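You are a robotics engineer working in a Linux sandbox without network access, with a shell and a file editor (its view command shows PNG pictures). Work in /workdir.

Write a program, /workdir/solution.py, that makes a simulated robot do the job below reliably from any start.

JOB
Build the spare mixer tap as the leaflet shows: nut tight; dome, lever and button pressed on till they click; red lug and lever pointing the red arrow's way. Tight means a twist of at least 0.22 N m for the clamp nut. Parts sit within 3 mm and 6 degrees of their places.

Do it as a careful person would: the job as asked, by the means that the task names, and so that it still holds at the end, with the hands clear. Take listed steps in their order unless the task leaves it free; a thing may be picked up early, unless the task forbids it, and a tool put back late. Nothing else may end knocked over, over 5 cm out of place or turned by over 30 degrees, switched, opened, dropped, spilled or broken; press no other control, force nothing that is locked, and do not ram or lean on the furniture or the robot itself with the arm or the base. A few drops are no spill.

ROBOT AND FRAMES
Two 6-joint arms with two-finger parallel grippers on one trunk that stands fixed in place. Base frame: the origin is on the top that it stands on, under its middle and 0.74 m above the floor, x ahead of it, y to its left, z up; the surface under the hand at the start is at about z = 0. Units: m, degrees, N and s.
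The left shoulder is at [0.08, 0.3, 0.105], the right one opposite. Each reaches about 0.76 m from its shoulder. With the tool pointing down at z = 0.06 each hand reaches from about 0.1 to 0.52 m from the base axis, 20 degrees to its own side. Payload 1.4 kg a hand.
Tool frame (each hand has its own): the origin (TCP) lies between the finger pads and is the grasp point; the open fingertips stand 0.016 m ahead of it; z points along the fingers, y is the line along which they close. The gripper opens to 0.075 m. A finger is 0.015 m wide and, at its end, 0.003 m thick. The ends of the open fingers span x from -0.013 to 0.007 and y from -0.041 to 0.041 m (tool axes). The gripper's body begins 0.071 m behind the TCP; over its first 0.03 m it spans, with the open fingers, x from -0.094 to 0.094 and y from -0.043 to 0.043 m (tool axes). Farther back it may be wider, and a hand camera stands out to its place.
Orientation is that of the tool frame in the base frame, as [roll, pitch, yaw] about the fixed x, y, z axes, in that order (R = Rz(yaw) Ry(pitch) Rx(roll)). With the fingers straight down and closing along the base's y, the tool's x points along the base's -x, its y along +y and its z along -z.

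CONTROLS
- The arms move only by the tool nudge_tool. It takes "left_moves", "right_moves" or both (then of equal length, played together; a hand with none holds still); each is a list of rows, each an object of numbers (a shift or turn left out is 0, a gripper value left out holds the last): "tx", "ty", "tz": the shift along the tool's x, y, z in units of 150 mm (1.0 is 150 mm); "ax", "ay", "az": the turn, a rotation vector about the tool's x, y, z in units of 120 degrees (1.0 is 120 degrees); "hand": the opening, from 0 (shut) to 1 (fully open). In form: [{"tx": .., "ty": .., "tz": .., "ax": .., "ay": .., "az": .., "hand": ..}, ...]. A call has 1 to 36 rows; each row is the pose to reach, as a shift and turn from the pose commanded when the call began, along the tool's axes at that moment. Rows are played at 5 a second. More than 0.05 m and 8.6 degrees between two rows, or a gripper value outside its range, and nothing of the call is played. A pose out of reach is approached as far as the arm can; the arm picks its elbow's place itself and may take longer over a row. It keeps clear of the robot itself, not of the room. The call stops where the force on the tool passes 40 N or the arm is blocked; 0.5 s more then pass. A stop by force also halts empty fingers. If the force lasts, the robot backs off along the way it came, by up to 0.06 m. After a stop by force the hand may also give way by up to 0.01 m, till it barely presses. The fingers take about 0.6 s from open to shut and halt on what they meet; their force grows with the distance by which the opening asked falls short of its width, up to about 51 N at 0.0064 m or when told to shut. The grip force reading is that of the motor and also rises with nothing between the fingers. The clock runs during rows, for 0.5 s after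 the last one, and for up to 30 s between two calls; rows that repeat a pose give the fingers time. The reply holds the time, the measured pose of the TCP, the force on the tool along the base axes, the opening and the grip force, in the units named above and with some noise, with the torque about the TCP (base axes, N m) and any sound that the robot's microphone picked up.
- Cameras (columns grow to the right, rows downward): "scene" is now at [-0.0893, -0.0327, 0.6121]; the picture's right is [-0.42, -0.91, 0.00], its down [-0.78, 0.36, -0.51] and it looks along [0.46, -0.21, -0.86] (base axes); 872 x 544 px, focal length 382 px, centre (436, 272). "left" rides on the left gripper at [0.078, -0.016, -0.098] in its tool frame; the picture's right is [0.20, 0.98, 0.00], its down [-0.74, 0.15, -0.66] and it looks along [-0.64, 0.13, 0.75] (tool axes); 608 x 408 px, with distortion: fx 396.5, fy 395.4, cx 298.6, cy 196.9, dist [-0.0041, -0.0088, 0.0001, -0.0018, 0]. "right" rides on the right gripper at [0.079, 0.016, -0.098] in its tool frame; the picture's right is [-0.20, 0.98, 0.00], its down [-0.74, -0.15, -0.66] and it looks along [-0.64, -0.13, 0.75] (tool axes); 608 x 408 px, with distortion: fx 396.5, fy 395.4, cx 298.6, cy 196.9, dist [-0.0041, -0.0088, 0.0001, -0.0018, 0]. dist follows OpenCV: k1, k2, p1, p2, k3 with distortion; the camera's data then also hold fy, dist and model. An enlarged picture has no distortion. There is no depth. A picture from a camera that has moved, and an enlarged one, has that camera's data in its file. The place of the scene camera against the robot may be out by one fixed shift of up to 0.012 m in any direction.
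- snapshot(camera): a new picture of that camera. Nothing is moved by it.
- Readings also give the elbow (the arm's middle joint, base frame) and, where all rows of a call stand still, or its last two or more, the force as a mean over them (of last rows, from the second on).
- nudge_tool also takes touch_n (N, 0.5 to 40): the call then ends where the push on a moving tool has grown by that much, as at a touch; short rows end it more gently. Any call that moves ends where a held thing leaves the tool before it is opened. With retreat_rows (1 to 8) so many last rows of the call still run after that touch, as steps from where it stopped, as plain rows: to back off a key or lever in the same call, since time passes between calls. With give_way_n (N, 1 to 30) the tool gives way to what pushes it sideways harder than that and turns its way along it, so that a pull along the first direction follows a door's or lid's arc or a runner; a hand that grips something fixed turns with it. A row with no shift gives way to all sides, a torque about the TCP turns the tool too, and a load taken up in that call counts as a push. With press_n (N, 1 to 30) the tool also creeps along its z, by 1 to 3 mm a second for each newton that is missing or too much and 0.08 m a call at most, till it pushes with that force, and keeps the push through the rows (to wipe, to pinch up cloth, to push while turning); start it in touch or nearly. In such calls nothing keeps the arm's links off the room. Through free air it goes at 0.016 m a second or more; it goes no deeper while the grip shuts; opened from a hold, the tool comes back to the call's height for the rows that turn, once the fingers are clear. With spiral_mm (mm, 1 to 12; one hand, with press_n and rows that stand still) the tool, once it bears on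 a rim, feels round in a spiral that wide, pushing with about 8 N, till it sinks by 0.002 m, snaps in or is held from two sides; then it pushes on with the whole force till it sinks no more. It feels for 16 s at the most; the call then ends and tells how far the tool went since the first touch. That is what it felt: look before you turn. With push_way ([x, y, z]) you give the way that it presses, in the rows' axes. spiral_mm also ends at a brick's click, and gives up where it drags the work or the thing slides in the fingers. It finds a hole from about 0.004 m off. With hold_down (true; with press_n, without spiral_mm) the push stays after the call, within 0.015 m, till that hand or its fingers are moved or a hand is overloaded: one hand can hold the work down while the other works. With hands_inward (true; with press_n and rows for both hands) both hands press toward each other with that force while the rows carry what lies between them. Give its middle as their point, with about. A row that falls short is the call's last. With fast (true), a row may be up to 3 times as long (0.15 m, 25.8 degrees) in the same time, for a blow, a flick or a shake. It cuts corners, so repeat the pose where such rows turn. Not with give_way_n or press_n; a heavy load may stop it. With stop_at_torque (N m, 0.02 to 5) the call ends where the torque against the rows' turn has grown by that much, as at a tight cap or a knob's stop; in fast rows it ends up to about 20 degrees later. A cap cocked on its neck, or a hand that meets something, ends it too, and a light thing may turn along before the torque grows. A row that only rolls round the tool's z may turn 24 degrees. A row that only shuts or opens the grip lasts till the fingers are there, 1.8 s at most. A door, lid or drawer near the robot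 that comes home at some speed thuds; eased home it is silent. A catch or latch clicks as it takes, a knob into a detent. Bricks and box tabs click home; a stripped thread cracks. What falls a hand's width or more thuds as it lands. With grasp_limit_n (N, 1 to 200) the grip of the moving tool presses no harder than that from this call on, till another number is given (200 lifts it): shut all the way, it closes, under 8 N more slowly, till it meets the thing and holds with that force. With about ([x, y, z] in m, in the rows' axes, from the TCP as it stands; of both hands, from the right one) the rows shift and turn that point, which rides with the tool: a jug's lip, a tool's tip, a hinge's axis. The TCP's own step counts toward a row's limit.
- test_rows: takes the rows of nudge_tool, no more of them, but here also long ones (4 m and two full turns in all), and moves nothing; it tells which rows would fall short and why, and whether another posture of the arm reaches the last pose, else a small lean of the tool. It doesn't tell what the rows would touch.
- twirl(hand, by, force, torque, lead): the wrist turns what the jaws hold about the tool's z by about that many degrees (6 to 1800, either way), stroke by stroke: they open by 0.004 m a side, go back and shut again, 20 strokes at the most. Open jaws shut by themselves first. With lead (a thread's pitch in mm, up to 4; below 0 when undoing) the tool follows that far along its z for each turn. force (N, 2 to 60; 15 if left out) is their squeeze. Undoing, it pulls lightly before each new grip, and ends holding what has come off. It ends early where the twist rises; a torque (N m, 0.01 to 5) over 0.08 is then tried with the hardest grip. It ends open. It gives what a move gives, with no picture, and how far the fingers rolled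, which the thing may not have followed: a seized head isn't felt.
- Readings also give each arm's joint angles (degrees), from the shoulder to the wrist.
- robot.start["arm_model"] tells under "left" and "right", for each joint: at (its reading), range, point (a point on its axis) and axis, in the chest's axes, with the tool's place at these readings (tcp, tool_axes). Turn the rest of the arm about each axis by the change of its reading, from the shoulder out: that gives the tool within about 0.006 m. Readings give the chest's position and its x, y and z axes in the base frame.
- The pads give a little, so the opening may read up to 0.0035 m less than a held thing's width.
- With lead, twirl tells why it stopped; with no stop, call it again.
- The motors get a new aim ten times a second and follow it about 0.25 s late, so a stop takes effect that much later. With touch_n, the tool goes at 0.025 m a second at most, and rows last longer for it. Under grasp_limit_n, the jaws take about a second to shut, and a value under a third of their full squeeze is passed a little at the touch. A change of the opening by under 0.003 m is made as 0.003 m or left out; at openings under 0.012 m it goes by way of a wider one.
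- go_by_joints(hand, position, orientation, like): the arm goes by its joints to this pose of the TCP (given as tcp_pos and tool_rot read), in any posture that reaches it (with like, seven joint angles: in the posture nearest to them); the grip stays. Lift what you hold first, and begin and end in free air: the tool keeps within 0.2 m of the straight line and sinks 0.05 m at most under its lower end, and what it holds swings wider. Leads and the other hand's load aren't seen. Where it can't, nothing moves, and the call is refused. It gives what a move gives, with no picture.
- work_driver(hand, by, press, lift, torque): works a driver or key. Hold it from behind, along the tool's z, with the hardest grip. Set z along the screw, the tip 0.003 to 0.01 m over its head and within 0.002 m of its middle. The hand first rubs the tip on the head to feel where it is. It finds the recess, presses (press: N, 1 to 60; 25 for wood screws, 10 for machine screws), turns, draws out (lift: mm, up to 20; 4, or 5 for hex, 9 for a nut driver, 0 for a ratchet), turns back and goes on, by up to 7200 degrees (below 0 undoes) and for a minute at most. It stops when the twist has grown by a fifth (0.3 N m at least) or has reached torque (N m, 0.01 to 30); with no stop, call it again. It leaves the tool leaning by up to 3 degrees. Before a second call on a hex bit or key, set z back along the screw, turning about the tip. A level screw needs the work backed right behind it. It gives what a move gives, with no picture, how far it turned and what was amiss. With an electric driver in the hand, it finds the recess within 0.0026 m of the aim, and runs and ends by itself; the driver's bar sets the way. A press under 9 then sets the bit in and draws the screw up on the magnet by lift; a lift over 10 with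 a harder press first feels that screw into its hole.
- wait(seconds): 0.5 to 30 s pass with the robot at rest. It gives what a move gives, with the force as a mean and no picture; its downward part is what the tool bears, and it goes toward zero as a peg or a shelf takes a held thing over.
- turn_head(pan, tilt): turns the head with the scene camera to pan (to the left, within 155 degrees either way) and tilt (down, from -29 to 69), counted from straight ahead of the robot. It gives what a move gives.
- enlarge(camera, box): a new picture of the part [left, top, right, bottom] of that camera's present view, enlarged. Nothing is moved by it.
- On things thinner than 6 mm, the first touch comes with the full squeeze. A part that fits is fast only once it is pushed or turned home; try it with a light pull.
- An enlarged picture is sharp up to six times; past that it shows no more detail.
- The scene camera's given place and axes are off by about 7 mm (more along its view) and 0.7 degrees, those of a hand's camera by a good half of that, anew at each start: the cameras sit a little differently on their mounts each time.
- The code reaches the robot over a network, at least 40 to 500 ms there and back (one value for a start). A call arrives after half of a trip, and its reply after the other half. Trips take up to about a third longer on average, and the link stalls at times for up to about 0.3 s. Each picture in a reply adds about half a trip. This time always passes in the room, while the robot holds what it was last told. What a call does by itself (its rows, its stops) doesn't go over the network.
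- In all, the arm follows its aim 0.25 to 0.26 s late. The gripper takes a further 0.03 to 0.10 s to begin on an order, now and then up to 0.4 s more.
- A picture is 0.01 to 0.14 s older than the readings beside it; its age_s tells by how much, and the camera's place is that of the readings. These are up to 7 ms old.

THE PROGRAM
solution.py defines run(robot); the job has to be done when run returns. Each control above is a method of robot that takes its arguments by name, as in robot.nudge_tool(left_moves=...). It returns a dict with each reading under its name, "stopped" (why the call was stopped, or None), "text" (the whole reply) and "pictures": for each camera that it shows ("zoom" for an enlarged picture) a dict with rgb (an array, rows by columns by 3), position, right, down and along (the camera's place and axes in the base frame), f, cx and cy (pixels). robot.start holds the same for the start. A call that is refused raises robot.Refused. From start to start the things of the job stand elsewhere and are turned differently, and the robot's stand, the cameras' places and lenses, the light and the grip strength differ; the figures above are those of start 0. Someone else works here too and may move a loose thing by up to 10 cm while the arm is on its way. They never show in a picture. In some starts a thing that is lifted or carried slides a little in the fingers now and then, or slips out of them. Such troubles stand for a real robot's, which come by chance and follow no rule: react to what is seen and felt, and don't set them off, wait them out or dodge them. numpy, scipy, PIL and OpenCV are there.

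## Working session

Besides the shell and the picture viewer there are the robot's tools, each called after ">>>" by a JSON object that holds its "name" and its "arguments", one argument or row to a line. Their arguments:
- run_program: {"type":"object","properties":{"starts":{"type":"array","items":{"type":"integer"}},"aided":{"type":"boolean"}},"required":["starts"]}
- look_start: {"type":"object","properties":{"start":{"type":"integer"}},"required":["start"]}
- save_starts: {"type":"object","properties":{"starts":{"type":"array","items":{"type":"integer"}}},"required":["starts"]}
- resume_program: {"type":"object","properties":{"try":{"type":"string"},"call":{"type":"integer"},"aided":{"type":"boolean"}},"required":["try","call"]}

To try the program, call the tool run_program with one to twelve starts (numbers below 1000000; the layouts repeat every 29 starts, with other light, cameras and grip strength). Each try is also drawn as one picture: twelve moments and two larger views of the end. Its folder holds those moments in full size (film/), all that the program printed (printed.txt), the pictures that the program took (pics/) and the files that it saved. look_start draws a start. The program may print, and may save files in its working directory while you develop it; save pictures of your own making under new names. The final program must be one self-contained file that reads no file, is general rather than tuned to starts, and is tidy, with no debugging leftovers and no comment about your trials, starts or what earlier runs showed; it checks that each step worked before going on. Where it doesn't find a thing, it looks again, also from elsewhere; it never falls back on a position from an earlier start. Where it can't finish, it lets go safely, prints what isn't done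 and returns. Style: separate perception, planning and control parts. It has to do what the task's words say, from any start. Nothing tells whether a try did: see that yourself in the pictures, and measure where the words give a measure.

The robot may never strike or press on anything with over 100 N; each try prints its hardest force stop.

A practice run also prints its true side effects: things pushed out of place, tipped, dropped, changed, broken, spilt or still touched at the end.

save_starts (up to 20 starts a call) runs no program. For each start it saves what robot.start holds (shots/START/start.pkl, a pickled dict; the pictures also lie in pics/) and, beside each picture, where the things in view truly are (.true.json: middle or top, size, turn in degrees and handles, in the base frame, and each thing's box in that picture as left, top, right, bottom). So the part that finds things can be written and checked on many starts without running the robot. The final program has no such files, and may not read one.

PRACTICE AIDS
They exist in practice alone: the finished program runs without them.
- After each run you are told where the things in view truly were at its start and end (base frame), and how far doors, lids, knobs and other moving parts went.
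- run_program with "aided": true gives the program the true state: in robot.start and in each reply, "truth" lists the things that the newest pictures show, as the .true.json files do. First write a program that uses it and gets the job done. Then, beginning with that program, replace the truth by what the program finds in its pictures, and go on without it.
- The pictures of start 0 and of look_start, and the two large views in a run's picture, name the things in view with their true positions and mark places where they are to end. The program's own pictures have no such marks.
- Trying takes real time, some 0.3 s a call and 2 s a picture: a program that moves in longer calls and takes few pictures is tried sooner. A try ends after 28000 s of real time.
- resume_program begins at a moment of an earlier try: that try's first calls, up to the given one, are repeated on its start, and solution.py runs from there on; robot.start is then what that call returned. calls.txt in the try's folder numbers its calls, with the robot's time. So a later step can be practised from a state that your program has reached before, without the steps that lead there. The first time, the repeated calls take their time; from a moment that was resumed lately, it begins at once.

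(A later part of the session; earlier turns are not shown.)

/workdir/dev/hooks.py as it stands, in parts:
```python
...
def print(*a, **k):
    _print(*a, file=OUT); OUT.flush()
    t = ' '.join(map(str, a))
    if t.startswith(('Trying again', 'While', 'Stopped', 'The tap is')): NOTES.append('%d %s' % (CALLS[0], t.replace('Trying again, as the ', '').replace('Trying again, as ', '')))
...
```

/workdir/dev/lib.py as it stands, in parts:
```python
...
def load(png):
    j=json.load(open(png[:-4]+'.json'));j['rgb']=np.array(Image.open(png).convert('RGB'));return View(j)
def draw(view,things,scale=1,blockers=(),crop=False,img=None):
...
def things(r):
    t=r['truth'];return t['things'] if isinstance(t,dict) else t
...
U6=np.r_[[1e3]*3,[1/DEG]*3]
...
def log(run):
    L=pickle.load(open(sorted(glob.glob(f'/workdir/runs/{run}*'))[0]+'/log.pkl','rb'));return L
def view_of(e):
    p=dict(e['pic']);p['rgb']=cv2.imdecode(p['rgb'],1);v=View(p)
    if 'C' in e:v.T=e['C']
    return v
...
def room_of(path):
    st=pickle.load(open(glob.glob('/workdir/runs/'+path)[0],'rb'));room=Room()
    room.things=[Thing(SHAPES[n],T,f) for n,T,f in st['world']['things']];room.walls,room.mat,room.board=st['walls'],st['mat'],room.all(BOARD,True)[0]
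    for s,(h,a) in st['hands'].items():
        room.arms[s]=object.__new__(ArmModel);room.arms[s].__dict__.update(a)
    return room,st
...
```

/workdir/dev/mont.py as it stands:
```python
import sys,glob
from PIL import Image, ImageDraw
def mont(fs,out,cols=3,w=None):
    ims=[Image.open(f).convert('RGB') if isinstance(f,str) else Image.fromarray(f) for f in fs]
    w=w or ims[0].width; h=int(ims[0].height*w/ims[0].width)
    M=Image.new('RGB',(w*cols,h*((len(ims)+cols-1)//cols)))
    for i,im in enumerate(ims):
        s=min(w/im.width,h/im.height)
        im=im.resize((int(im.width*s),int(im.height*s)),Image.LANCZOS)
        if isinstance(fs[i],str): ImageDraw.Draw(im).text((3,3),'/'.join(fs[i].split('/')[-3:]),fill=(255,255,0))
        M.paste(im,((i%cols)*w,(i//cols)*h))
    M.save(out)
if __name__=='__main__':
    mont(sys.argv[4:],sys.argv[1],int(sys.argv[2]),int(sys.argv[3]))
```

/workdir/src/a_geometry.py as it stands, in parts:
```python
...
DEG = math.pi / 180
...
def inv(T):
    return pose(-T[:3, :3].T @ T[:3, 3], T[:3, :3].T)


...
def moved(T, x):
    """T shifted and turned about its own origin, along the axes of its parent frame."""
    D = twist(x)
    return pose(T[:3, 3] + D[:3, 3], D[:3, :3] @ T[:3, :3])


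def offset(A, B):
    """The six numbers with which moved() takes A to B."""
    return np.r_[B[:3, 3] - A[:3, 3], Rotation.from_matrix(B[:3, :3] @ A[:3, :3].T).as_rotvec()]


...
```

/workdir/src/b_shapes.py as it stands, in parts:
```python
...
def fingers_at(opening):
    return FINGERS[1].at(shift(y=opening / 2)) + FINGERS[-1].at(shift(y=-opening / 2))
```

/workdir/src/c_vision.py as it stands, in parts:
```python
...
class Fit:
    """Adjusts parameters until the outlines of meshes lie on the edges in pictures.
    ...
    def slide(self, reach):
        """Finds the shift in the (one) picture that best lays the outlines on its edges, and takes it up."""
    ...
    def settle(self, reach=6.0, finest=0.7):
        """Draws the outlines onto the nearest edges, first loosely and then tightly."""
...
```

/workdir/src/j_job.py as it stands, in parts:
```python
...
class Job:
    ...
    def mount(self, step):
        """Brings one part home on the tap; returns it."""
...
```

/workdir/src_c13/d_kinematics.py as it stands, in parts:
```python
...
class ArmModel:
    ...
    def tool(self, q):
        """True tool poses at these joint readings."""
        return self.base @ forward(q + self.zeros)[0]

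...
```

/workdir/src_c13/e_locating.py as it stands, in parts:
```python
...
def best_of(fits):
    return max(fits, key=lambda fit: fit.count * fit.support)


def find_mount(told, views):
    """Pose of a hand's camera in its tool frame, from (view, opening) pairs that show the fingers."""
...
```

View /tmp/a.png

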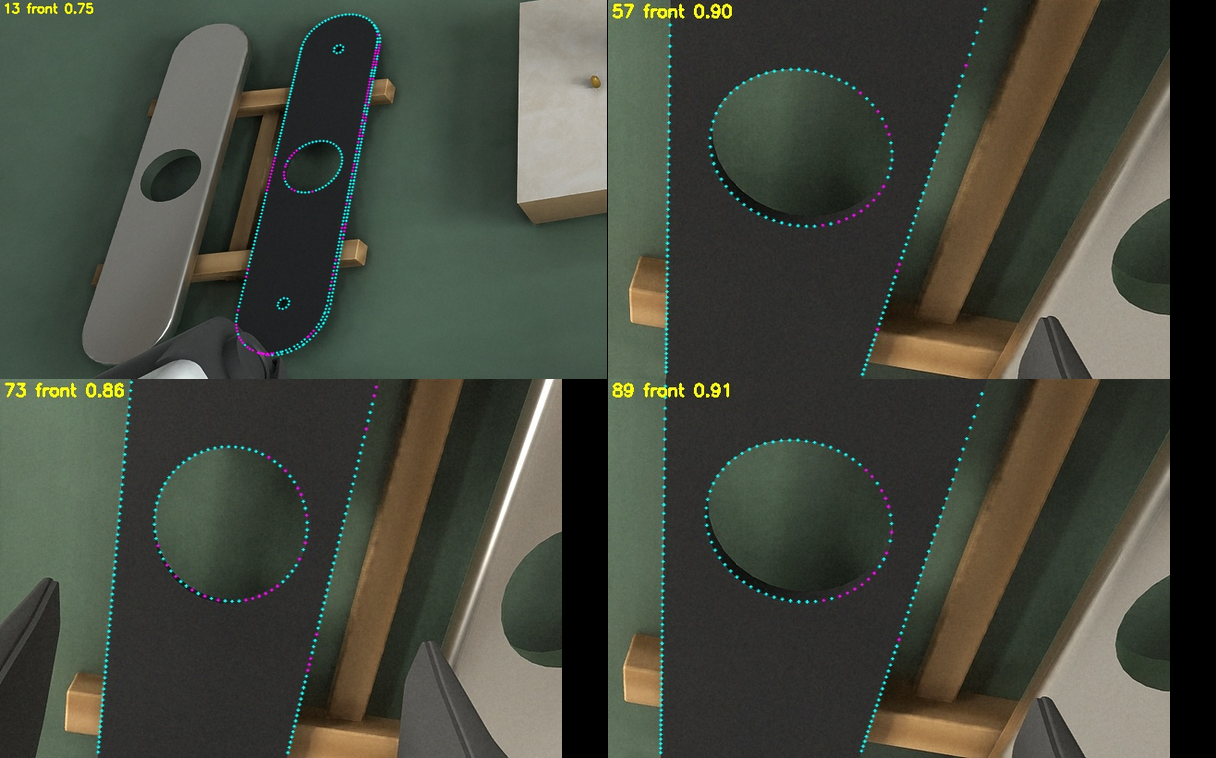

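```bash
cd /workdir; cat src/e_locating.py; sed -n 130,186p src/b_shapes.py; for d in runs/024_start* runs/029_start*; do echo $d $(grep "\] mount" $d/out.txt | sed 's/.*mount//' | tr '\n' ' '); done
```

```text
# ======================================================================================
# PERCEPTION: exact poses of the fingers, the tap and the parts in a hand camera's view
# ======================================================================================

POST_MARK = shift(z=0.08)


def best_of(fits):
    return max(fits, key=lambda fit: fit.count * fit.support)


def find_mount(told, views):
    """Pose of a hand's camera in its tool frame, from (view, opening) pairs that show the fingers."""
    fingers = [(view, fingers_at(opening)) for view, opening in views]

    def scene(count):
        return lambda x: [(view, mesh, inv(moved(told, x))) for view, mesh in fingers[:count]]

    spread = [0.004] * 3 + [0.006] * 3
    rough = best_of(Fit(scene(1), spread, start=[0, 0, depth, 0, 0, 0]).slide(24).settle(12)
                    for depth in (-0.004, 0, 0.004))
    fine = Fit(scene(len(fingers)), spread, start=rough.x).settle(8)
    return moved(told, fine.x) if fine.support > 0.3 else told


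def sight_board(view, board, blockers, rough):
    """The board's pose in the camera's frame and the fit, where the camera's own pose is in doubt."""
    guess = inv(view.T) @ board.T

    def scene(x):
        return [(view, BOARD.mesh, twist(x) @ guess)]

    spread = [0.008] * 3 + [0.04] * 3
    fit = best_of(Fit(scene, spread, blockers, start=[0, 0, 0, 0, 0, roll]).slide(95 if rough else 30).settle(10)
                  for roll in ((-0.08, -0.04, 0, 0.04, 0.08) if rough else (-0.02, 0.02)))
    return twist(fit.x) @ guess, fit


def locate(view, mesh, T, spread, blockers, reach, turns_=(0,)):
    """Pose of a thing that lies within about reach of T, and the fit; turns_ are yaws to start from."""
    back = inv(view.T)
    pixels = reach * view.focal[0] / norm(T[:3, 3] - view.T[:3, 3])

    def scene(x):
        return [(view, mesh, back @ moved(T, x))]

    fit = best_of(Fit(scene, spread, blockers, start=[0, 0, 0, 0, 0, yaw]).slide(pixels).settle(max(6, pixels / 4))
                  for yaw in turns_)
    return moved(T, fit.x), fit


def surroundings(T, shape, reach):
    """Points that span the part of a thing near its axis, and some room round it."""
    near = shape.skin[np.linalg.norm(shape.skin[:, :2], axis=1) < 0.075]
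    return (apply(T, near)[:, None] + np.vstack([np.eye(3), -np.eye(3)]) * reach).reshape(-1, 3)


class Sight:
    """A view of a hand: the tool's pose in the camera's frame, and what may hide the part in its fingers."""

    def __init__(self, view, tool, opening, blockers=()):
        self.view, self.tool, self.blockers = view, tool, [(fingers_at(opening), tool), *blockers]


def slid(held, x):
    """The pose in the tool's frame of a part that has moved between the pads."""
    pivot = pose(FINGERTIP * 0.6)
    return pivot @ twist(x) @ inv(pivot) @ held


def squared(held):
    """The same for a part that is held by two flats: they lie against the pads, which fixes its yaw."""
    return held @ turn_z((math.atan2(held[1, 1], held[1, 0]) + math.pi / 4) % (math.pi / 2) - math.pi / 4)


def locate_held(sight, shape, held, reach):
    """Pose in the tool's frame of a part between the fingers, and the fit."""
    pixels = reach * sight.view.focal[0] / norm(sight.tool[:3, 3])
    spread = [0.003, 0.002, 0.003, 0.06, 0.12, 0.06] if shape is SPOUT else [reach / 2, 0.0005, reach / 2, 0.02, 0.12, 0.03]

    def fit_from(swing):
        return Fit(lambda x: [(sight.view, shape.mesh, sight.tool @ slid(held, x))], spread, sight.blockers,
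                   [0, 0, 0, 0, swing, 0]).slide(pixels).settle(max(6, pixels / 2))

    fit = fit_from(0)
    if fit.support < 0.85:
        swings = (-0.2, -0.12, -0.06, 0.06, 0.12, 0.2) + ((-0.4, -0.3, 0.3, 0.4) if fit.support < 0.6 else ())
        fit = best_of([fit, *map(fit_from, swings)])
    return slid(held, fit.x), fit


def triangulate(first, second, shape, held):
    """The same from two views, where the first has left in doubt the part's yaw and how far it is beyond the tap;
    also gives the shift of the hand (in its own frame) that makes up for the latter."""
    ray, axis = unit(held[:3, 3] - inv(first.tool)[:3, 3]), held[:3, 2]

    def fit_from(depth, yaw):
        return Fit(lambda x: [(first.view, shape.mesh, first.tool @ slid(held, x[:6])),
                              (second.view, shape.mesh, second.tool @ pose(x[6] * ray) @ slid(held, x[:6]))],
                   [0.002] * 3 + [0.05] * 3 + [0.005], {sight.view: sight.blockers for sight in (first, second)},
                   np.r_[0, 0, 0, yaw * axis, depth]).settle(6)

    fit = best_of(fit_from(k * (0.003 if shape is SPOUT else 0.0016), 0) for k in range(-3, 4))
    if shape is LEVER:
        fit = best_of([fit] + [fit_from(fit.x[6], yaw) for yaw in (-0.12, -0.06, 0.06, 0.12)])
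    return slid(held, fit.x[:6]), fit.x[6] * ray, fit


def locate_tap(view, board, tap, height, blockers, reach):
    """The board's pose as the tap shows round that height in a view, and the fit."""
    back, mark = inv(view.T), board @ shift(z=height)
    pixels = reach * view.focal[0] / norm(mark[:3, 3] - view.T[:3, 3])
    fit = Fit(lambda x: [(view, tap, back @ moved(mark, x) @ shift(z=-height))], [0.3 * reach] * 3 + [0.004] * 3,
              view.fingers + [(mesh, back @ T) for mesh, T in blockers]).slide(pixels).settle(max(6, pixels / 2))
    return moved(mark, fit.x) @ shift(z=-height), fit


def locate_fit(views, board, tap, height, shape, tool, held, opening, reach):
    """The board's pose as it shows in the first view, and a held part's pose in the tool's frame as it shows
    against the tap in all of them; the latter is None unless both are found."""
    def tap_in(view, hand, part, within):
        return locate_tap(view, board, tap, height, [(fingers_at(opening), hand), (shape.mesh, hand @ part)], within)

    def sight(view, shown):
        return Sight(view, inv(view.T) @ shown @ inv(seen) @ tool, opening,
                     view.fingers + [(tap, inv(view.T) @ shown)])

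    seen, tap_fit = tap_in(views[0], tool, held, reach)
    found, part_fit = locate_held(sight(views[0], seen), shape, held, reach * (3 if shape is SPOUT else 1))
    if norm(offset(held, found)[:3]) > 1.5 * MM:
        seen, tap_fit = tap_in(views[0], tool, found, reach)
    if part_fit.support < 0.45 or tap_fit.support < 0.3:
        return seen, None
    for view in views[1:]:
        shown, tap_fit = tap_in(view, board @ inv(seen) @ tool, found, 0.009)
        if tap_fit.support > 0.35:
            better, beyond, fit = triangulate(sight(views[0], seen), sight(view, shown), shape, found)
            if fit.supports[0] > 0.7 * part_fit.support and fit.supports[1] > 0.4 and fit.hits[1].sum() > 25:
                seen, found = pose(-tool[:3, :3] @ beyond) @ seen, better
    return seen, squared(found) if shape is CARTRIDGE else found


def locate_on_tap(view, board, tap, shape, homes, swing, blockers):
    """A part's pose in the board's frame, starting from each of several, and the share of its outline found."""
    back = inv(view.T)
    body = Fit(lambda x: [(view, tap, back @ shift(*x) @ board)], [0.0015] * 3,
               blockers + [(shape.mesh, back @ board @ homes[0])]).slide(14).settle(6)
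    where, found = back @ shift(*body.x) @ board, []
    for T in homes:
        fit = Fit(lambda x: [(view, shape.mesh, where @ moved(T, x))], [0.0004, 0.0004, 0.002, 0.015, 0.015, swing],
                  blockers + [(tap, where)]).settle(7)
        found.append((moved(T, fit.x), fit))
    return max(found, key=lambda pair: pair[1].count * pair[1].support)
               disc(3, DECK, DECK + 11, y=PIN_Y), disc(3, DECK, DECK + 11, y=-PIN_Y)])
LEAFLET = Shape("leaflet", leaflet_mesh(),
                placed([block(-6, 30, -213, 213, -8, 300)], LEAFLET_FACE) + [block(-20, 98, -213, 213, 0, 150)])
STAND = Shape("spout stand", box(-36, 194, -36, 36, 0, 14) + lathe([(18.8, 14), (18.8, 52), (15.5, 56.5)], crease=80 * DEG),
              [block(-36, 194, -36, 36, 0, 14), disc(18.8, 14, 57)])
REST = Shape("plate rest", box(-85, 85, 55, 69, 0, 13.5) + box(-85, 85, -69, -55, 0, 13.5) + box(-6, 6, -55, 55, 0, 5),
             [block(-85, 85, 55, 70, 0, 14), block(-85, 85, -70, -55, 0, 14), block(-6, 6, -55, 55, 0, 6)])
GASKET = Shape("gasket",
               slab([(28, 127, 0), (28, 127, 4)]) + hole(19.4, 4) + hole(3.5, 4, y=PIN_Y) + hole(3.5, 4, y=-PIN_Y),
               [block(-28, 28, -127, 127, 0, 4, 28)], weight=0.4)
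PLATE = Shape("deck plate", slab([(27.5, 126, 0), (27.5, 126, 7.5), (26.6, 125.1, 10), (24.5, 123, 11)]) + hole(19.4, 11),
              [block(-27.5, 27.5, -126, 126, 0, 11, 27.5)], weight=1.5)
RING = Shape("bearing ring",
             lathe([(19, 7.2), (19, 0.9), (19.8, 0), (23.5, 0), (24, 0.6), (24, 7.5), (23.5, 8), (19.8, 8), (19, 7.2)],
                   drawn=(0, 5, 6, 7), caps=False, crease=60 * DEG),
             [disc(24, 0, 8)], balance=(0, 0, 4))
SPOUT = Shape("spout",
              lathe([(19.25, 39.9), (19.25, 1.1), (24.7, 1.1), (24.7, 41), (20.4, 41), (19.25, 39.9)],
                    drawn=(0, 4), caps=False, crease=80 * DEG) + pipe(SPOUT_PATH, 24.7),
              [disc(24.7, 0, 41)] + [rod(a[:2], b[:2], (a[2] + b[2]) / 2) for a, b in zip(SPOUT_PATH, SPOUT_PATH[1:])],
              weight=3.5, balance=(100, 0, 75))
CARTRIDGE = Shape("cartridge",
                  lathe([(11.9, 0), (13.8, 2.1), (13.8, 25.9), (9, 25.9), (9, 31.3), (8.4, 31.8)], crease=80 * DEG)
                  + box(-3.52, 3.52, -5, 5, 31.8, 51.6) + box(13.1, 16.95, -2.8, 2.8, 10, 21.9),
                  [disc(14, 0, 26.4), disc(9.1, 26.4, 31.8), block(-3.5, 3.5, -5.1, 5.1, 31.8, 51.5),
                   block(13, 17.3, -2.9, 2.9, 9, 21)], weight=0.3, balance=(0, 0, 14))
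NUT = Shape("clamp nut", lathe([(21.4, 0), (21.4, 16.6), (20.3, 17.7), (9.6, 17.7), (9.6, 13.7)],
                               drawn=(2, 3, 4), crease=80 * DEG) + bore(18.5),
            [disc(21.5, 0, 18)], weight=0.4, balance=(0, 0, 10))
DOME = Shape("dome", lathe([(24.8, 0), (25.25, 0.7), (25.25, 14.7), (24.8, 20.2), (21.1, 23.9), (16.9, 25.1), (9.9, 25.1),
                            (9.9, 20.3)], crease=80 * DEG) + bore(22.3),
             [disc(25, 0, 26)], weight=0.6, balance=(0, 0, 14))
LEVER = Shape("lever", lever_mesh(), [disc(18, 0, 22), disc(3.8, 22, 27.4)]
              + placed([block(0, 55, -7, 7, -2.4, 2.4)], HANDLE), weight=0.6, balance=(6, 0, 13))
BUTTON = Shape("button", lathe([(8.5, 0), (8.5, 8.2), (5, 9.9), (0.3, 10.5)], drawn=(1,), crease=80 * DEG) + bore(4.05),
               [disc(8.5, 0, 10.5)], balance=(0, 0, 5))

# Sections of a finger: z, back edge x, inner face y at the back and at the front, outer face y at the front.
FINGER_SECTIONS = [(-62.8, -95.4, 4.7, 3.8, 21.4), (-50, -93.2, 3.5, 3.1, 21.5), (-40, -57.1, 2.5, 2.5, 17.5),
                   (-28, -43.3, 1.2, 1.7, 12.6), (-16, -30.7, 0, 1, 7.55), (-6, -24, 0, 1, 5.07),
                   (4, -17.1, 0, 1, 3.56), (16.4, -5.1, 0, 0.7, 1.3)]
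FINGER_FRONT = 6.5
FINGERTIP = np.array([1.0, 0.0, 16.3]) * MM
FULL_OPENING = 75 * MM


def finger_mesh(side):
    loops = [np.array([(back, y_back, z), (FINGER_FRONT, y_front, z), (FINGER_FRONT, outer, z),
                       (back, min(outer, y_back + 10), z)]) for z, back, y_back, y_front, outer in FINGER_SECTIONS]
    return loft([(loop * (1, side, 1))[::side] * MM for loop in loops])


FINGERS = {side: finger_mesh(side) for side in (1, -1)}


def fingers_at(opening):
    return FINGERS[1].at(shift(y=opening / 2)) + FINGERS[-1].at(shift(y=-opening / 2))
runs/024_start62 [ 3.26 1.49 -2.45 0.13 0.27 -0.47] [ 0.53 -0.46 -4.7 0.03 0.25 0.42]
runs/024_start72 [-2.59 -0.52 -0.19 0.14 -0.04 -0.15] [-5.43 -0.2 7.89 -0.34 0.4 0.38]
runs/024_start73 [ 4.91 0.89 -0.99 0.55 0.13 -0.23] [-2.44 0.51 -1.08 -0.09 0.24 0.05]
runs/024_start75 [-1.66 -0.45 7.81 0.36 0.26 -0.1 ] [-5.62 2.07 -3.06 -0.05 -0.05 0.09]
runs/024_start76 [ 0.43 -2.86 -3.26 0.28 0.43 -0.34] [-0.78 -3.58 -2.59 -0.34 0.33 0.37]
runs/024_start78 [-1.47 4.2 5.95 0.05 0.45 -0.36] [-6.46 0.09 0.11 -0.01 0.32 0.1 ]
runs/024_start81 [-4.44 0.28 3.37 -0.01 0.34 -0.02] [ 2.56 3.38 -0.41 0.08 0.35 -0.21]
runs/024_start82 [-4.55 3.63 0.61 0.29 0.21 -0.59] [ 0.01 -3.71 1.39 -0.45 -0.08 -0.37]
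runs/024_start83 [-7.26 1.69 -0.99 0.34 0.21 -0.29] [-1.38 2.54 3.89 0.15 0.21 -0.1 ]
runs/024_start85 [ 1.77 -2.16 0.18 0.36 0.27 -0.06] [-1.17 1.22 0.09 -0.23 0.37 0.26]
runs/024_start86 [-0.75 -0.95 -4.43 -0.18 0.11 -0.5 ] [-2.9 -0.17 1.88 0.05 0.05 0.17]
runs/024_start87 [-8.22 -3.14 4.35 0.1 0.48 0.16] [-4.93 -2.46 2.74 -0.2 0.2 0.42]
runs/029_start100 [-1.95 -3.39 -3.19 -0.03 0.16 -0.11] [-9.57 3.59 5.92 -0.13 0.3 0.35]
runs/029_start88 [ 1.72 -1.09 -2.77 0.42 0.16 -0.14] [-3.57 -1.98 6.35 -0.15 0.52 0.2 ]
runs/029_start90 [-2.99 3.22 2.99 0.22 0.4 -0.24] [ 0.6 -0.28 -5.11 -0.45 0.03 0.5 ]
runs/029_start93 [ 0.92 0.58 3.14 0.5 0.07 -0.33] [ 2.05 -2.51 -1.84 0.26 -0.04 0.48]
runs/029_start95 [-1.22 5.12 -0.13 -0.65 0.11 -0.13] [-2.84 -0.85 3.62 -0.14 -0.04 0.51]
runs/029_start97 [-4.29 -2.39 -0.59 0.51 0.41 0.04] [ 1.49 0.22 5.1 -0.46 0.45 0.46]
```

```bash
cd /workdir; cat src/c_vision.py
```

```text
# ======================================================================================
# PERCEPTION: pictures, and fitting the outline of a known shape to their edges
# ======================================================================================

class View:
    """A picture with its lens; T is the camera's pose in the base frame as far as it is known, and fingers are
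    the (mesh, pose in the camera's frame) of those that stand before a hand's camera."""

    def __init__(self, picture):
        self.rgb = np.ascontiguousarray(picture["rgb"][:, :, :3]).astype(np.uint8)
        self.height, self.width = self.rgb.shape[:2]
        self.focal = np.array([picture["f"], picture.get("fy", picture["f"])], float)
        self.centre = np.array([picture["cx"], picture["cy"]], float) - 0.5
        self.dist = np.array(picture.get("dist", np.zeros(5)), float)
        u, _, vt = np.linalg.svd(np.array([picture["right"], picture["down"], picture["along"]], float).T)
        self.T = self.told = pose(picture["position"], u @ vt)
        self.fingers, self._slopes = [], None

    def pixels(self, points):
        """Pixels of points given in the camera's frame."""
        xy = points[..., :2] / np.maximum(points[..., 2:], 1e-3)
        if self.dist.any():
            k1, k2, p1, p2, k3 = self.dist
            x, y = xy[..., 0], xy[..., 1]
            r2 = np.minimum(x * x + y * y, 1.5)
            gain = 1 + r2 * (k1 + r2 * (k2 + r2 * k3))
            xy = np.stack([x * gain + 2 * p1 * x * y + p2 * (r2 + 2 * x * x),
                           y * gain + 2 * p2 * x * y + p1 * (r2 + 2 * y * y)], -1)
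        return xy * self.focal + self.centre

    def project(self, points):
        return self.pixels(apply(inv(self.T), points))

    def inside(self, uv, border=3):
        return ((uv >= border) & (uv <= (self.width - 1 - border, self.height - 1 - border))).all(-1)

    def on_plane(self, uv, height):
        """Base-frame points at that height which show at these pixels."""
        xy = (np.asarray(uv, float) - self.centre) / self.focal
        rays = np.concatenate([xy, np.ones_like(xy[..., :1])], -1) @ self.T[:3, :3].T
        return self.T[:3, 3] + rays * (height - self.T[2, 3]) / np.minimum(rays[..., 2:], -1e-3)

    def slopes(self):
        """Colour gradients along x and y, and the size of the grain in them."""
        if self._slopes is None:
            smooth = cv2.GaussianBlur(np.sqrt(self.rgb.astype(np.float32) + 12) * 20, (0, 0), 0.9)
            gx, gy = (cv2.Scharr(smooth, -1, dx, 1 - dx, scale=1 / 32) for dx in (1, 0))
            grain = max(0.25, float(np.median(np.linalg.norm(gx[::5, ::5], axis=2))))
            self._slopes = gx, gy, grain
        return self._slopes

    def edges_across(self, uv, normals, reach):
        """For each point the offsets and strengths (0 to 1) of the edges along its normal."""
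        gx, gy, grain = self.slopes()
        steps = np.arange(-reach - 1, reach + 2, dtype=np.float32)
        where = (uv[:, None] + normals[:, None] * steps[:, None]).astype(np.float32)
        sx, sy = (cv2.remap(g, where, None, cv2.INTER_LINEAR) for g in (gx, gy))
        nx, ny = normals[:, 0, None, None], normals[:, 1, None, None]
        across = np.linalg.norm(sx * nx + sy * ny, axis=2)
        along = np.linalg.norm(sx * ny - sy * nx, axis=2)[:, 1:-1]
        before, here, after = across[:, :-2], across[:, 1:-1], across[:, 2:]
        peak = (here >= before) & (here > after)
        offsets = steps[1:-1] + np.where(peak, 0.5 * (before - after) / np.minimum(before - 2 * here + after, -1e-6), 0)
        clear = np.maximum(here - 1.5 * along - grain, 0)
        return offsets, peak * clear / (clear + 4 * grain)


class Trace:
    """Points on the visible outline of a mesh at pose T (camera frame), evenly spaced in the picture."""

    def __init__(self, view, mesh, T, blockers=(), count=260):
        eye = inv(T)[:3, 3]
        pairs = mesh.outline(eye)
        ends = apply(T, mesh.vertices[pairs])
        ahead = (ends[:, :, 2] > 0.02).any(1)
        pairs, ends = pairs[ahead], ends[ahead]
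        depth = np.maximum(ends[:, :, 2].mean(1), 0.05)
        span = np.linalg.norm(np.cross(ends[:, 1] - ends[:, 0], unit(ends.mean(1))), axis=1) / depth * view.focal[0]
        total = np.r_[0, np.cumsum(span)]
        spacing = min(max(total[-1] / (1.6 * count), 1.5), 9.0)
        marks = np.arange(spacing / 2, total[-1], spacing)
        k = np.searchsorted(total, marks) - 1
        self.pairs, self.share = pairs[k], ((marks - total[k]) / span[k])[:, None]
        points = apply(T, self.points(mesh))
        keep = view.inside(view.pixels(points)) & (points[:, 2] > 0.02)
        for other, where in ((mesh, T), *blockers):
            back = inv(where)
            if keep.any():
                keep[keep] = ~other.hides(back[:3, 3], apply(back, points[keep]))
        self.pairs, self.share, points = self.pairs[keep], self.share[keep], points[keep]
        self.uv = view.pixels(points)
        run = unit(mesh.vertices[self.pairs[:, 1]] - mesh.vertices[self.pairs[:, 0]]) @ T[:3, :3].T
        tangents = unit(view.pixels(points + 1e-4 * run) - self.uv)
        self.normals = np.c_[-tangents[:, 1], tangents[:, 0]]
        self.spacing = spacing

    def points(self, mesh):
        return mesh.vertices[self.pairs[:, 0]] * (1 - self.share) + mesh.vertices[self.pairs[:, 1]] * self.share


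class Fit:
    """Adjusts parameters until the outlines of meshes lie on the edges in pictures.

    scene(x) gives (view, mesh, pose in the camera's frame) for each thing to be matched; spread is how far
    each parameter is expected to lie from zero; blockers are (mesh, pose) that only hide things, by view if
    there are several.
    """

    def __init__(self, scene, spread, blockers=(), start=None):
        self.scene, self.spread, self.blockers = scene, np.array(spread, float), blockers
        self.x = np.zeros(len(spread)) if start is None else np.array(start, float)
        self.information = np.diag(self.spread ** -2)
        self.support, self.supports, self.count = 0.0, [], 0
        self.traces, self.hits = [], []

    def coverage(self):
        """Length and share of the first outline that was found, where lines that fall together count once."""
        if not self.count:
            return 0.0, 0.0
        cell = max(4.0, self.traces[0].spacing)
        hit, whole = (len(np.unique(uv // cell, axis=0)) for uv in (self.traces[0].uv[self.hits[0]], self.traces[0].uv))
        return hit * cell, hit / whole

    def merit(self):
        return math.prod(self.coverage()) * self.support

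    def _linearise(self):
        things = self.scene(self.x)
        traces = [Trace(view, mesh, T, self.blockers[view] if isinstance(self.blockers, dict) else self.blockers)
                  for view, mesh, T in things]
        columns = []
        for step in np.eye(len(self.x)) * 1e-5:
            columns.append(np.vstack([view.pixels(apply(T, trace.points(mesh))) - trace.uv
                                      for (view, mesh, T), trace in zip(self.scene(self.x + step), traces)]) / 1e-5)
        return things, traces, np.stack(columns, -1)

    def slide(self, reach):
        """Finds the shift in the (one) picture that best lays the outlines on its edges, and takes it up."""
        things, traces, motion = self._linearise()
        if len(motion) < 12:
            return self
        gx, gy, grain = things[0][0].slopes()
        scale = max(1, int(reach / 22))
        size = np.sqrt((gx ** 2 + gy ** 2).sum(2))
        weight = 1 / (size + 5 * grain) ** 2
        field = np.dstack([((gx ** 2 - gy ** 2).sum(2)) * weight, 2 * (gx * gy).sum(2) * weight])
        field = cv2.GaussianBlur(field, (0, 0), 0.8 + 0.7 * scale)[::scale, ::scale]
        r = int(reach / scale) + 1
        field = np.pad(field, ((r, r + 1), (r, r + 1), (0, 0)))
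        uv = np.round(np.vstack([t.uv for t in traces]) / scale).astype(int)
        nx, ny = np.vstack([t.normals for t in traces]).T
        score = np.zeros((2 * r + 1, 2 * r + 1), np.float32)
        for (u, v), way in zip(uv, np.c_[nx * nx - ny * ny, 2 * nx * ny].astype(np.float32)):
            score += field[v:v + 2 * r + 1, u:u + 2 * r + 1] @ way
        rows, cols = np.mgrid[-r:r + 1, -r:r + 1]
        best = np.unravel_index(np.argmax(score * (1 - 0.15 * (rows ** 2 + cols ** 2) / r ** 2)), score.shape)
        J = motion.reshape(-1, len(self.x))
        wanted = np.tile([cols[best] * scale, rows[best] * scale], len(uv))
        self.x += np.linalg.solve(J.T @ J / len(J) + np.diag(self.spread ** -2), J.T @ wanted / len(J))
        return self

    def settle(self, reach=6.0, finest=0.7):
        """Draws the outlines onto the nearest edges, first loosely and then tightly."""
        prior = np.diag(self.spread ** -2)
        width = reach / 2
        while True:
            things, traces, motion = self._linearise()
            if len(motion) < 12:
                self.support, self.supports, self.count = 0.0, [0.0] * len(things), 0
                return self
            J = np.einsum("nk,nkp->np", np.vstack([t.normals for t in traces]), motion)
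            found = [view.edges_across(t.uv, t.normals, int(3 * width + 2)) for (view, _, _), t in zip(things, traces)
                     if len(t.uv)]
            offsets, strength = (np.vstack(f) for f in zip(*found))
            step = np.zeros(len(self.x))
            for sigma in np.maximum(width * np.array([1, 1, 0.85, 0.7, 0.6, 0.5]), finest):
                miss = offsets - (J @ step)[:, None]
                odds = strength * np.exp(-0.5 * (miss / sigma) ** 2)
                trust = odds / (odds.sum(1, keepdims=True) + 0.12)
                weight = trust.sum(1) / (sigma ** 2 * 12)
                self.information = J.T @ (J * weight[:, None]) + prior
                pull = J.T @ ((trust * miss).sum(1) / (sigma ** 2 * 12)) - prior @ (self.x + step)
                step += np.linalg.solve(self.information, pull)
            self.x += step
            if width <= 1.5 * finest:
                break
            width *= 0.55
        miss = np.abs(offsets - (J @ step)[:, None])
        hit = ((miss < 1.8 * finest) & (strength > 0.2)).any(1)
        parts = np.split(hit, np.cumsum([len(t.uv) for t in traces])[:-1])
        self.support, self.count = float(hit.mean()), int(hit.sum())
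        self.supports = [float(p.mean()) if len(p) else 0.0 for p in parts]
        self.traces, self.hits = traces, parts
        return self
```

```bash
cd /workdir/dev; cat > t1.py <<'E'
from lib import *
L=log('029_start95');E={e['n']:e for e in L}
ims=[]
for n in (25,27):
    e=E[n];v=view_of(e);told=e['mount'];print(n,e['side'],e['opening'])
m=find_mount(E[25]['mount'],[(view_of(E[n]),E[n]['opening']) for n in (25,27)])
print(offset(told,m)*U6, offset(m,E[57]['mount'])*U6)
for n in (25,27):
    ims.append(draw(view_of(E[n]),[(fingers_at(E[n]['opening']),inv(m))],1))
for n in (29,31,33,35):ims.append(np.array(Image.open(f'../runs/029_start95/fit_{n:03d}_board.jpg')))
mont(ims,'/tmp/a.png',2,608)
room,st=room_of('029_start95/state_055*')
for s,a in room.arms.items():
    print(s,a.x[:6]*U6,a.x[6:12]/DEG,a.x[12:]*U6)
    for q,seen,truth,w in a.sightings: print('  ',offset(truth,a.tool(q)@a.mount@seen)*U6,q/DEG)
print(room.board.T)
for t in things(E[57]['r'])+things(E[7]['r']):
    if t['name']=='mixer tap body':print(t)
E
python t1.py
```

```text
25 left 0.0751
27 left 0.0198
[-1.22    5.1204 -0.1305 -0.6484  0.1051 -0.1258] [-1.5399  0.5765  1.3506  0.3618 -0.2623 -0.1756]Traceback (most recent call last):
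  File "/workdir/dev/t1.py", line 12, in <module>
    room,st=room_of('029_start95/state_055*')
            ~~~~~~~^^^^^^^^^^^^^^^^^^^^^^^^^^
  File "/workdir/dev/lib.py", line 136, in room_of
    st=pickle.load(open(glob.glob('/workdir/runs/'+path)[0],'rb'));room=Room()
                        ~~~~~~~~~~~~~~~~~~~~~~~~~~~~~~~~^^^
IndexError: list index out of range
```

View /tmp/a.png

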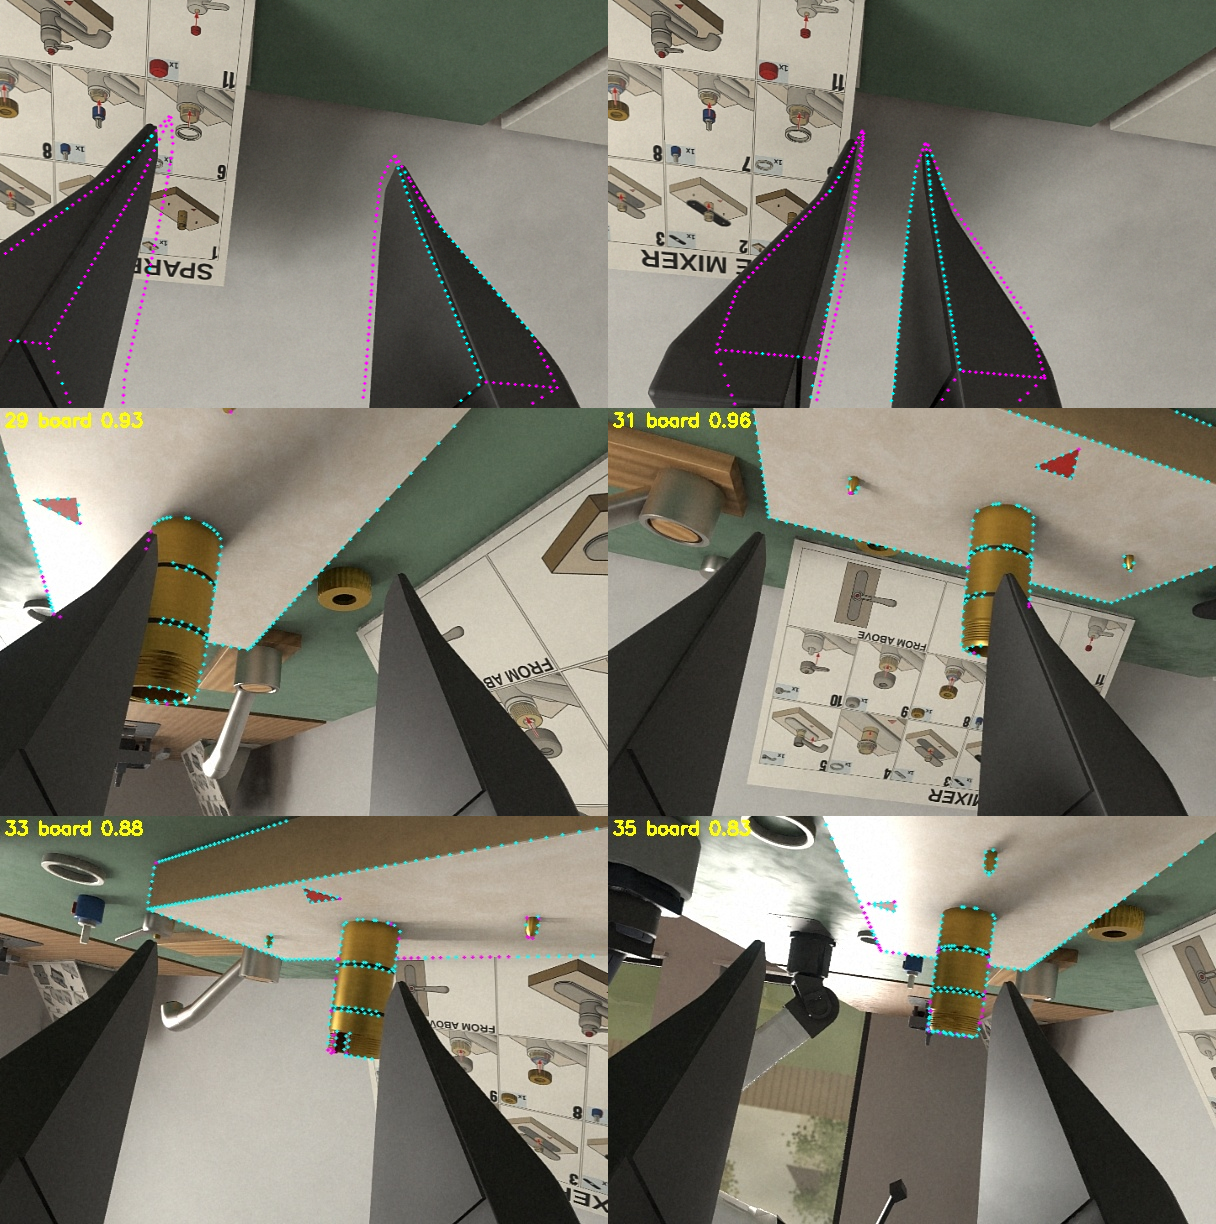

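```bash
cd /workdir/dev; cat > mo1.py <<'E'
from lib import *
import os
data=[]
for d in sorted(glob.glob('/workdir/runs/02[0-9]_start*')+glob.glob('/workdir/runs/01[0-9]_start*')):
    try:L=pickle.load(open(d+'/log.pkl','rb'))
    except Exception: continue
    for side in('left','right'):
        es=[e for e in L if e.get('side')==side and 'pic' in e][:2]
        if len(es)==2 and es[0]['n']<70 and es[0]['opening']>.07 and es[1]['opening']<.025:
            key=(d.split('start')[1],side)
            data=[x for x in data if x[0]!=key]+[(key,[{k:e[k] for k in('pic','mount','opening')} for e in es])]
pickle.dump(data,open('/workdir/dev/mounts.pkl','wb'));print(len(data))
E
python mo1.py; cat > mo2.py <<'E'
from lib import *
data=pickle.load(open('mounts.pkl','rb'))
def fm(told,views,depths):
    fingers = [(view, fingers_at(opening)) for view, opening in views]
    def scene(count):
        return lambda x: [(view, mesh, inv(moved(told, x))) for view, mesh in fingers[:count]]
    spread = [0.004] * 3 + [0.006] * 3
    ax=told[:3,2]
    if depths is None: rough = best_of(Fit(scene(1), spread, start=[0, 0, depth, 0, 0, 0]).slide(24).settle(12) for depth in (-0.004, 0, 0.004))
    else: rough = best_of(Fit(scene(1), spread, start=np.r_[depth*ax, 0, 0, 0]).slide(40).settle(12) for depth in depths)
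    fine = Fit(scene(len(fingers)), spread, start=rough.x).settle(8)
    return fine
for key,es in data:
    views=[(view_of(e),e['opening']) for e in es];told=es[0]['mount']
    a=fm(told,views,None);t=time.time();b=fm(told,views,np.arange(-3,4)*.005);t=time.time()-t
    d=(a.x-b.x)*U6
    print(key,'%.2f %.2f'%(a.support,b.support),np.round(told[:3,:3].T@b.x[:3]*1e3,1),np.round(d,1) if abs(d).max()>.3 else '','%.1f'%t if key[0]=='95' else '')
E
python mo2.py > /tmp/o.txt; sort -k3,3 /tmp/o.txt | head -14; wc -l /tmp/o.txt; awk 'NF>10' /tmp/o.txt | head -20; sort -k3,3 /tmp/o.txt | tail -2
```

```text
107
('95', 'left') 0.31 0.70 [ 6.3 -0.  12.9] [ 5.8 -2.7 -9.9 -0.4 -0.3 -0.1] 0.2
('27', 'left') 0.52 0.52 [-3.5  2.9 -2.3]  
('27', 'right') 0.54 0.54 [ 1.6 -0.8  2. ]  
('45', 'left') 0.54 0.54 [1.7 2.4 1.7]  
('8', 'left') 0.54 0.54 [-0.8  1.8 -2.5]  
('28', 'right') 0.55 0.55 [ 1.9 -0.5  4.2]  
('72', 'left') 0.55 0.55 [-1.   2.   1.5]  
('93', 'right') 0.55 0.55 [-2.9  0.1 -2.4]  
('86', 'left') 0.56 0.56 [-1.1  3.4 -3. ]  
('88', 'left') 0.56 0.55 [-0.7  0.4 -3.3]  
('51', 'left') 0.57 0.57 [ 4.5 -0.1 -5.3]  
('7', 'left') 0.57 0.57 [ 0.9  5.5 -0.9]  
('83', 'left') 0.57 0.57 [0.2 6.3 4.2]  
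('90', 'right') 0.57 0.57 [-0.4  3.  -4.2]  
107 /tmp/o.txt
('90', 'left') 0.63 0.61 [2.6 1.3 3.8] [-0.1 -0.   0.9 -0.1 -0.1  0. ] 
('95', 'left') 0.31 0.70 [ 6.3 -0.  12.9] [ 5.8 -2.7 -9.9 -0.4 -0.3 -0.1] 0.2
('48', 'right') 0.79 0.79 [ 0.3 -1.1  8.2]  
('97', 'right') 0.82 0.82 [-0.1 -4.5  2.9]  
```

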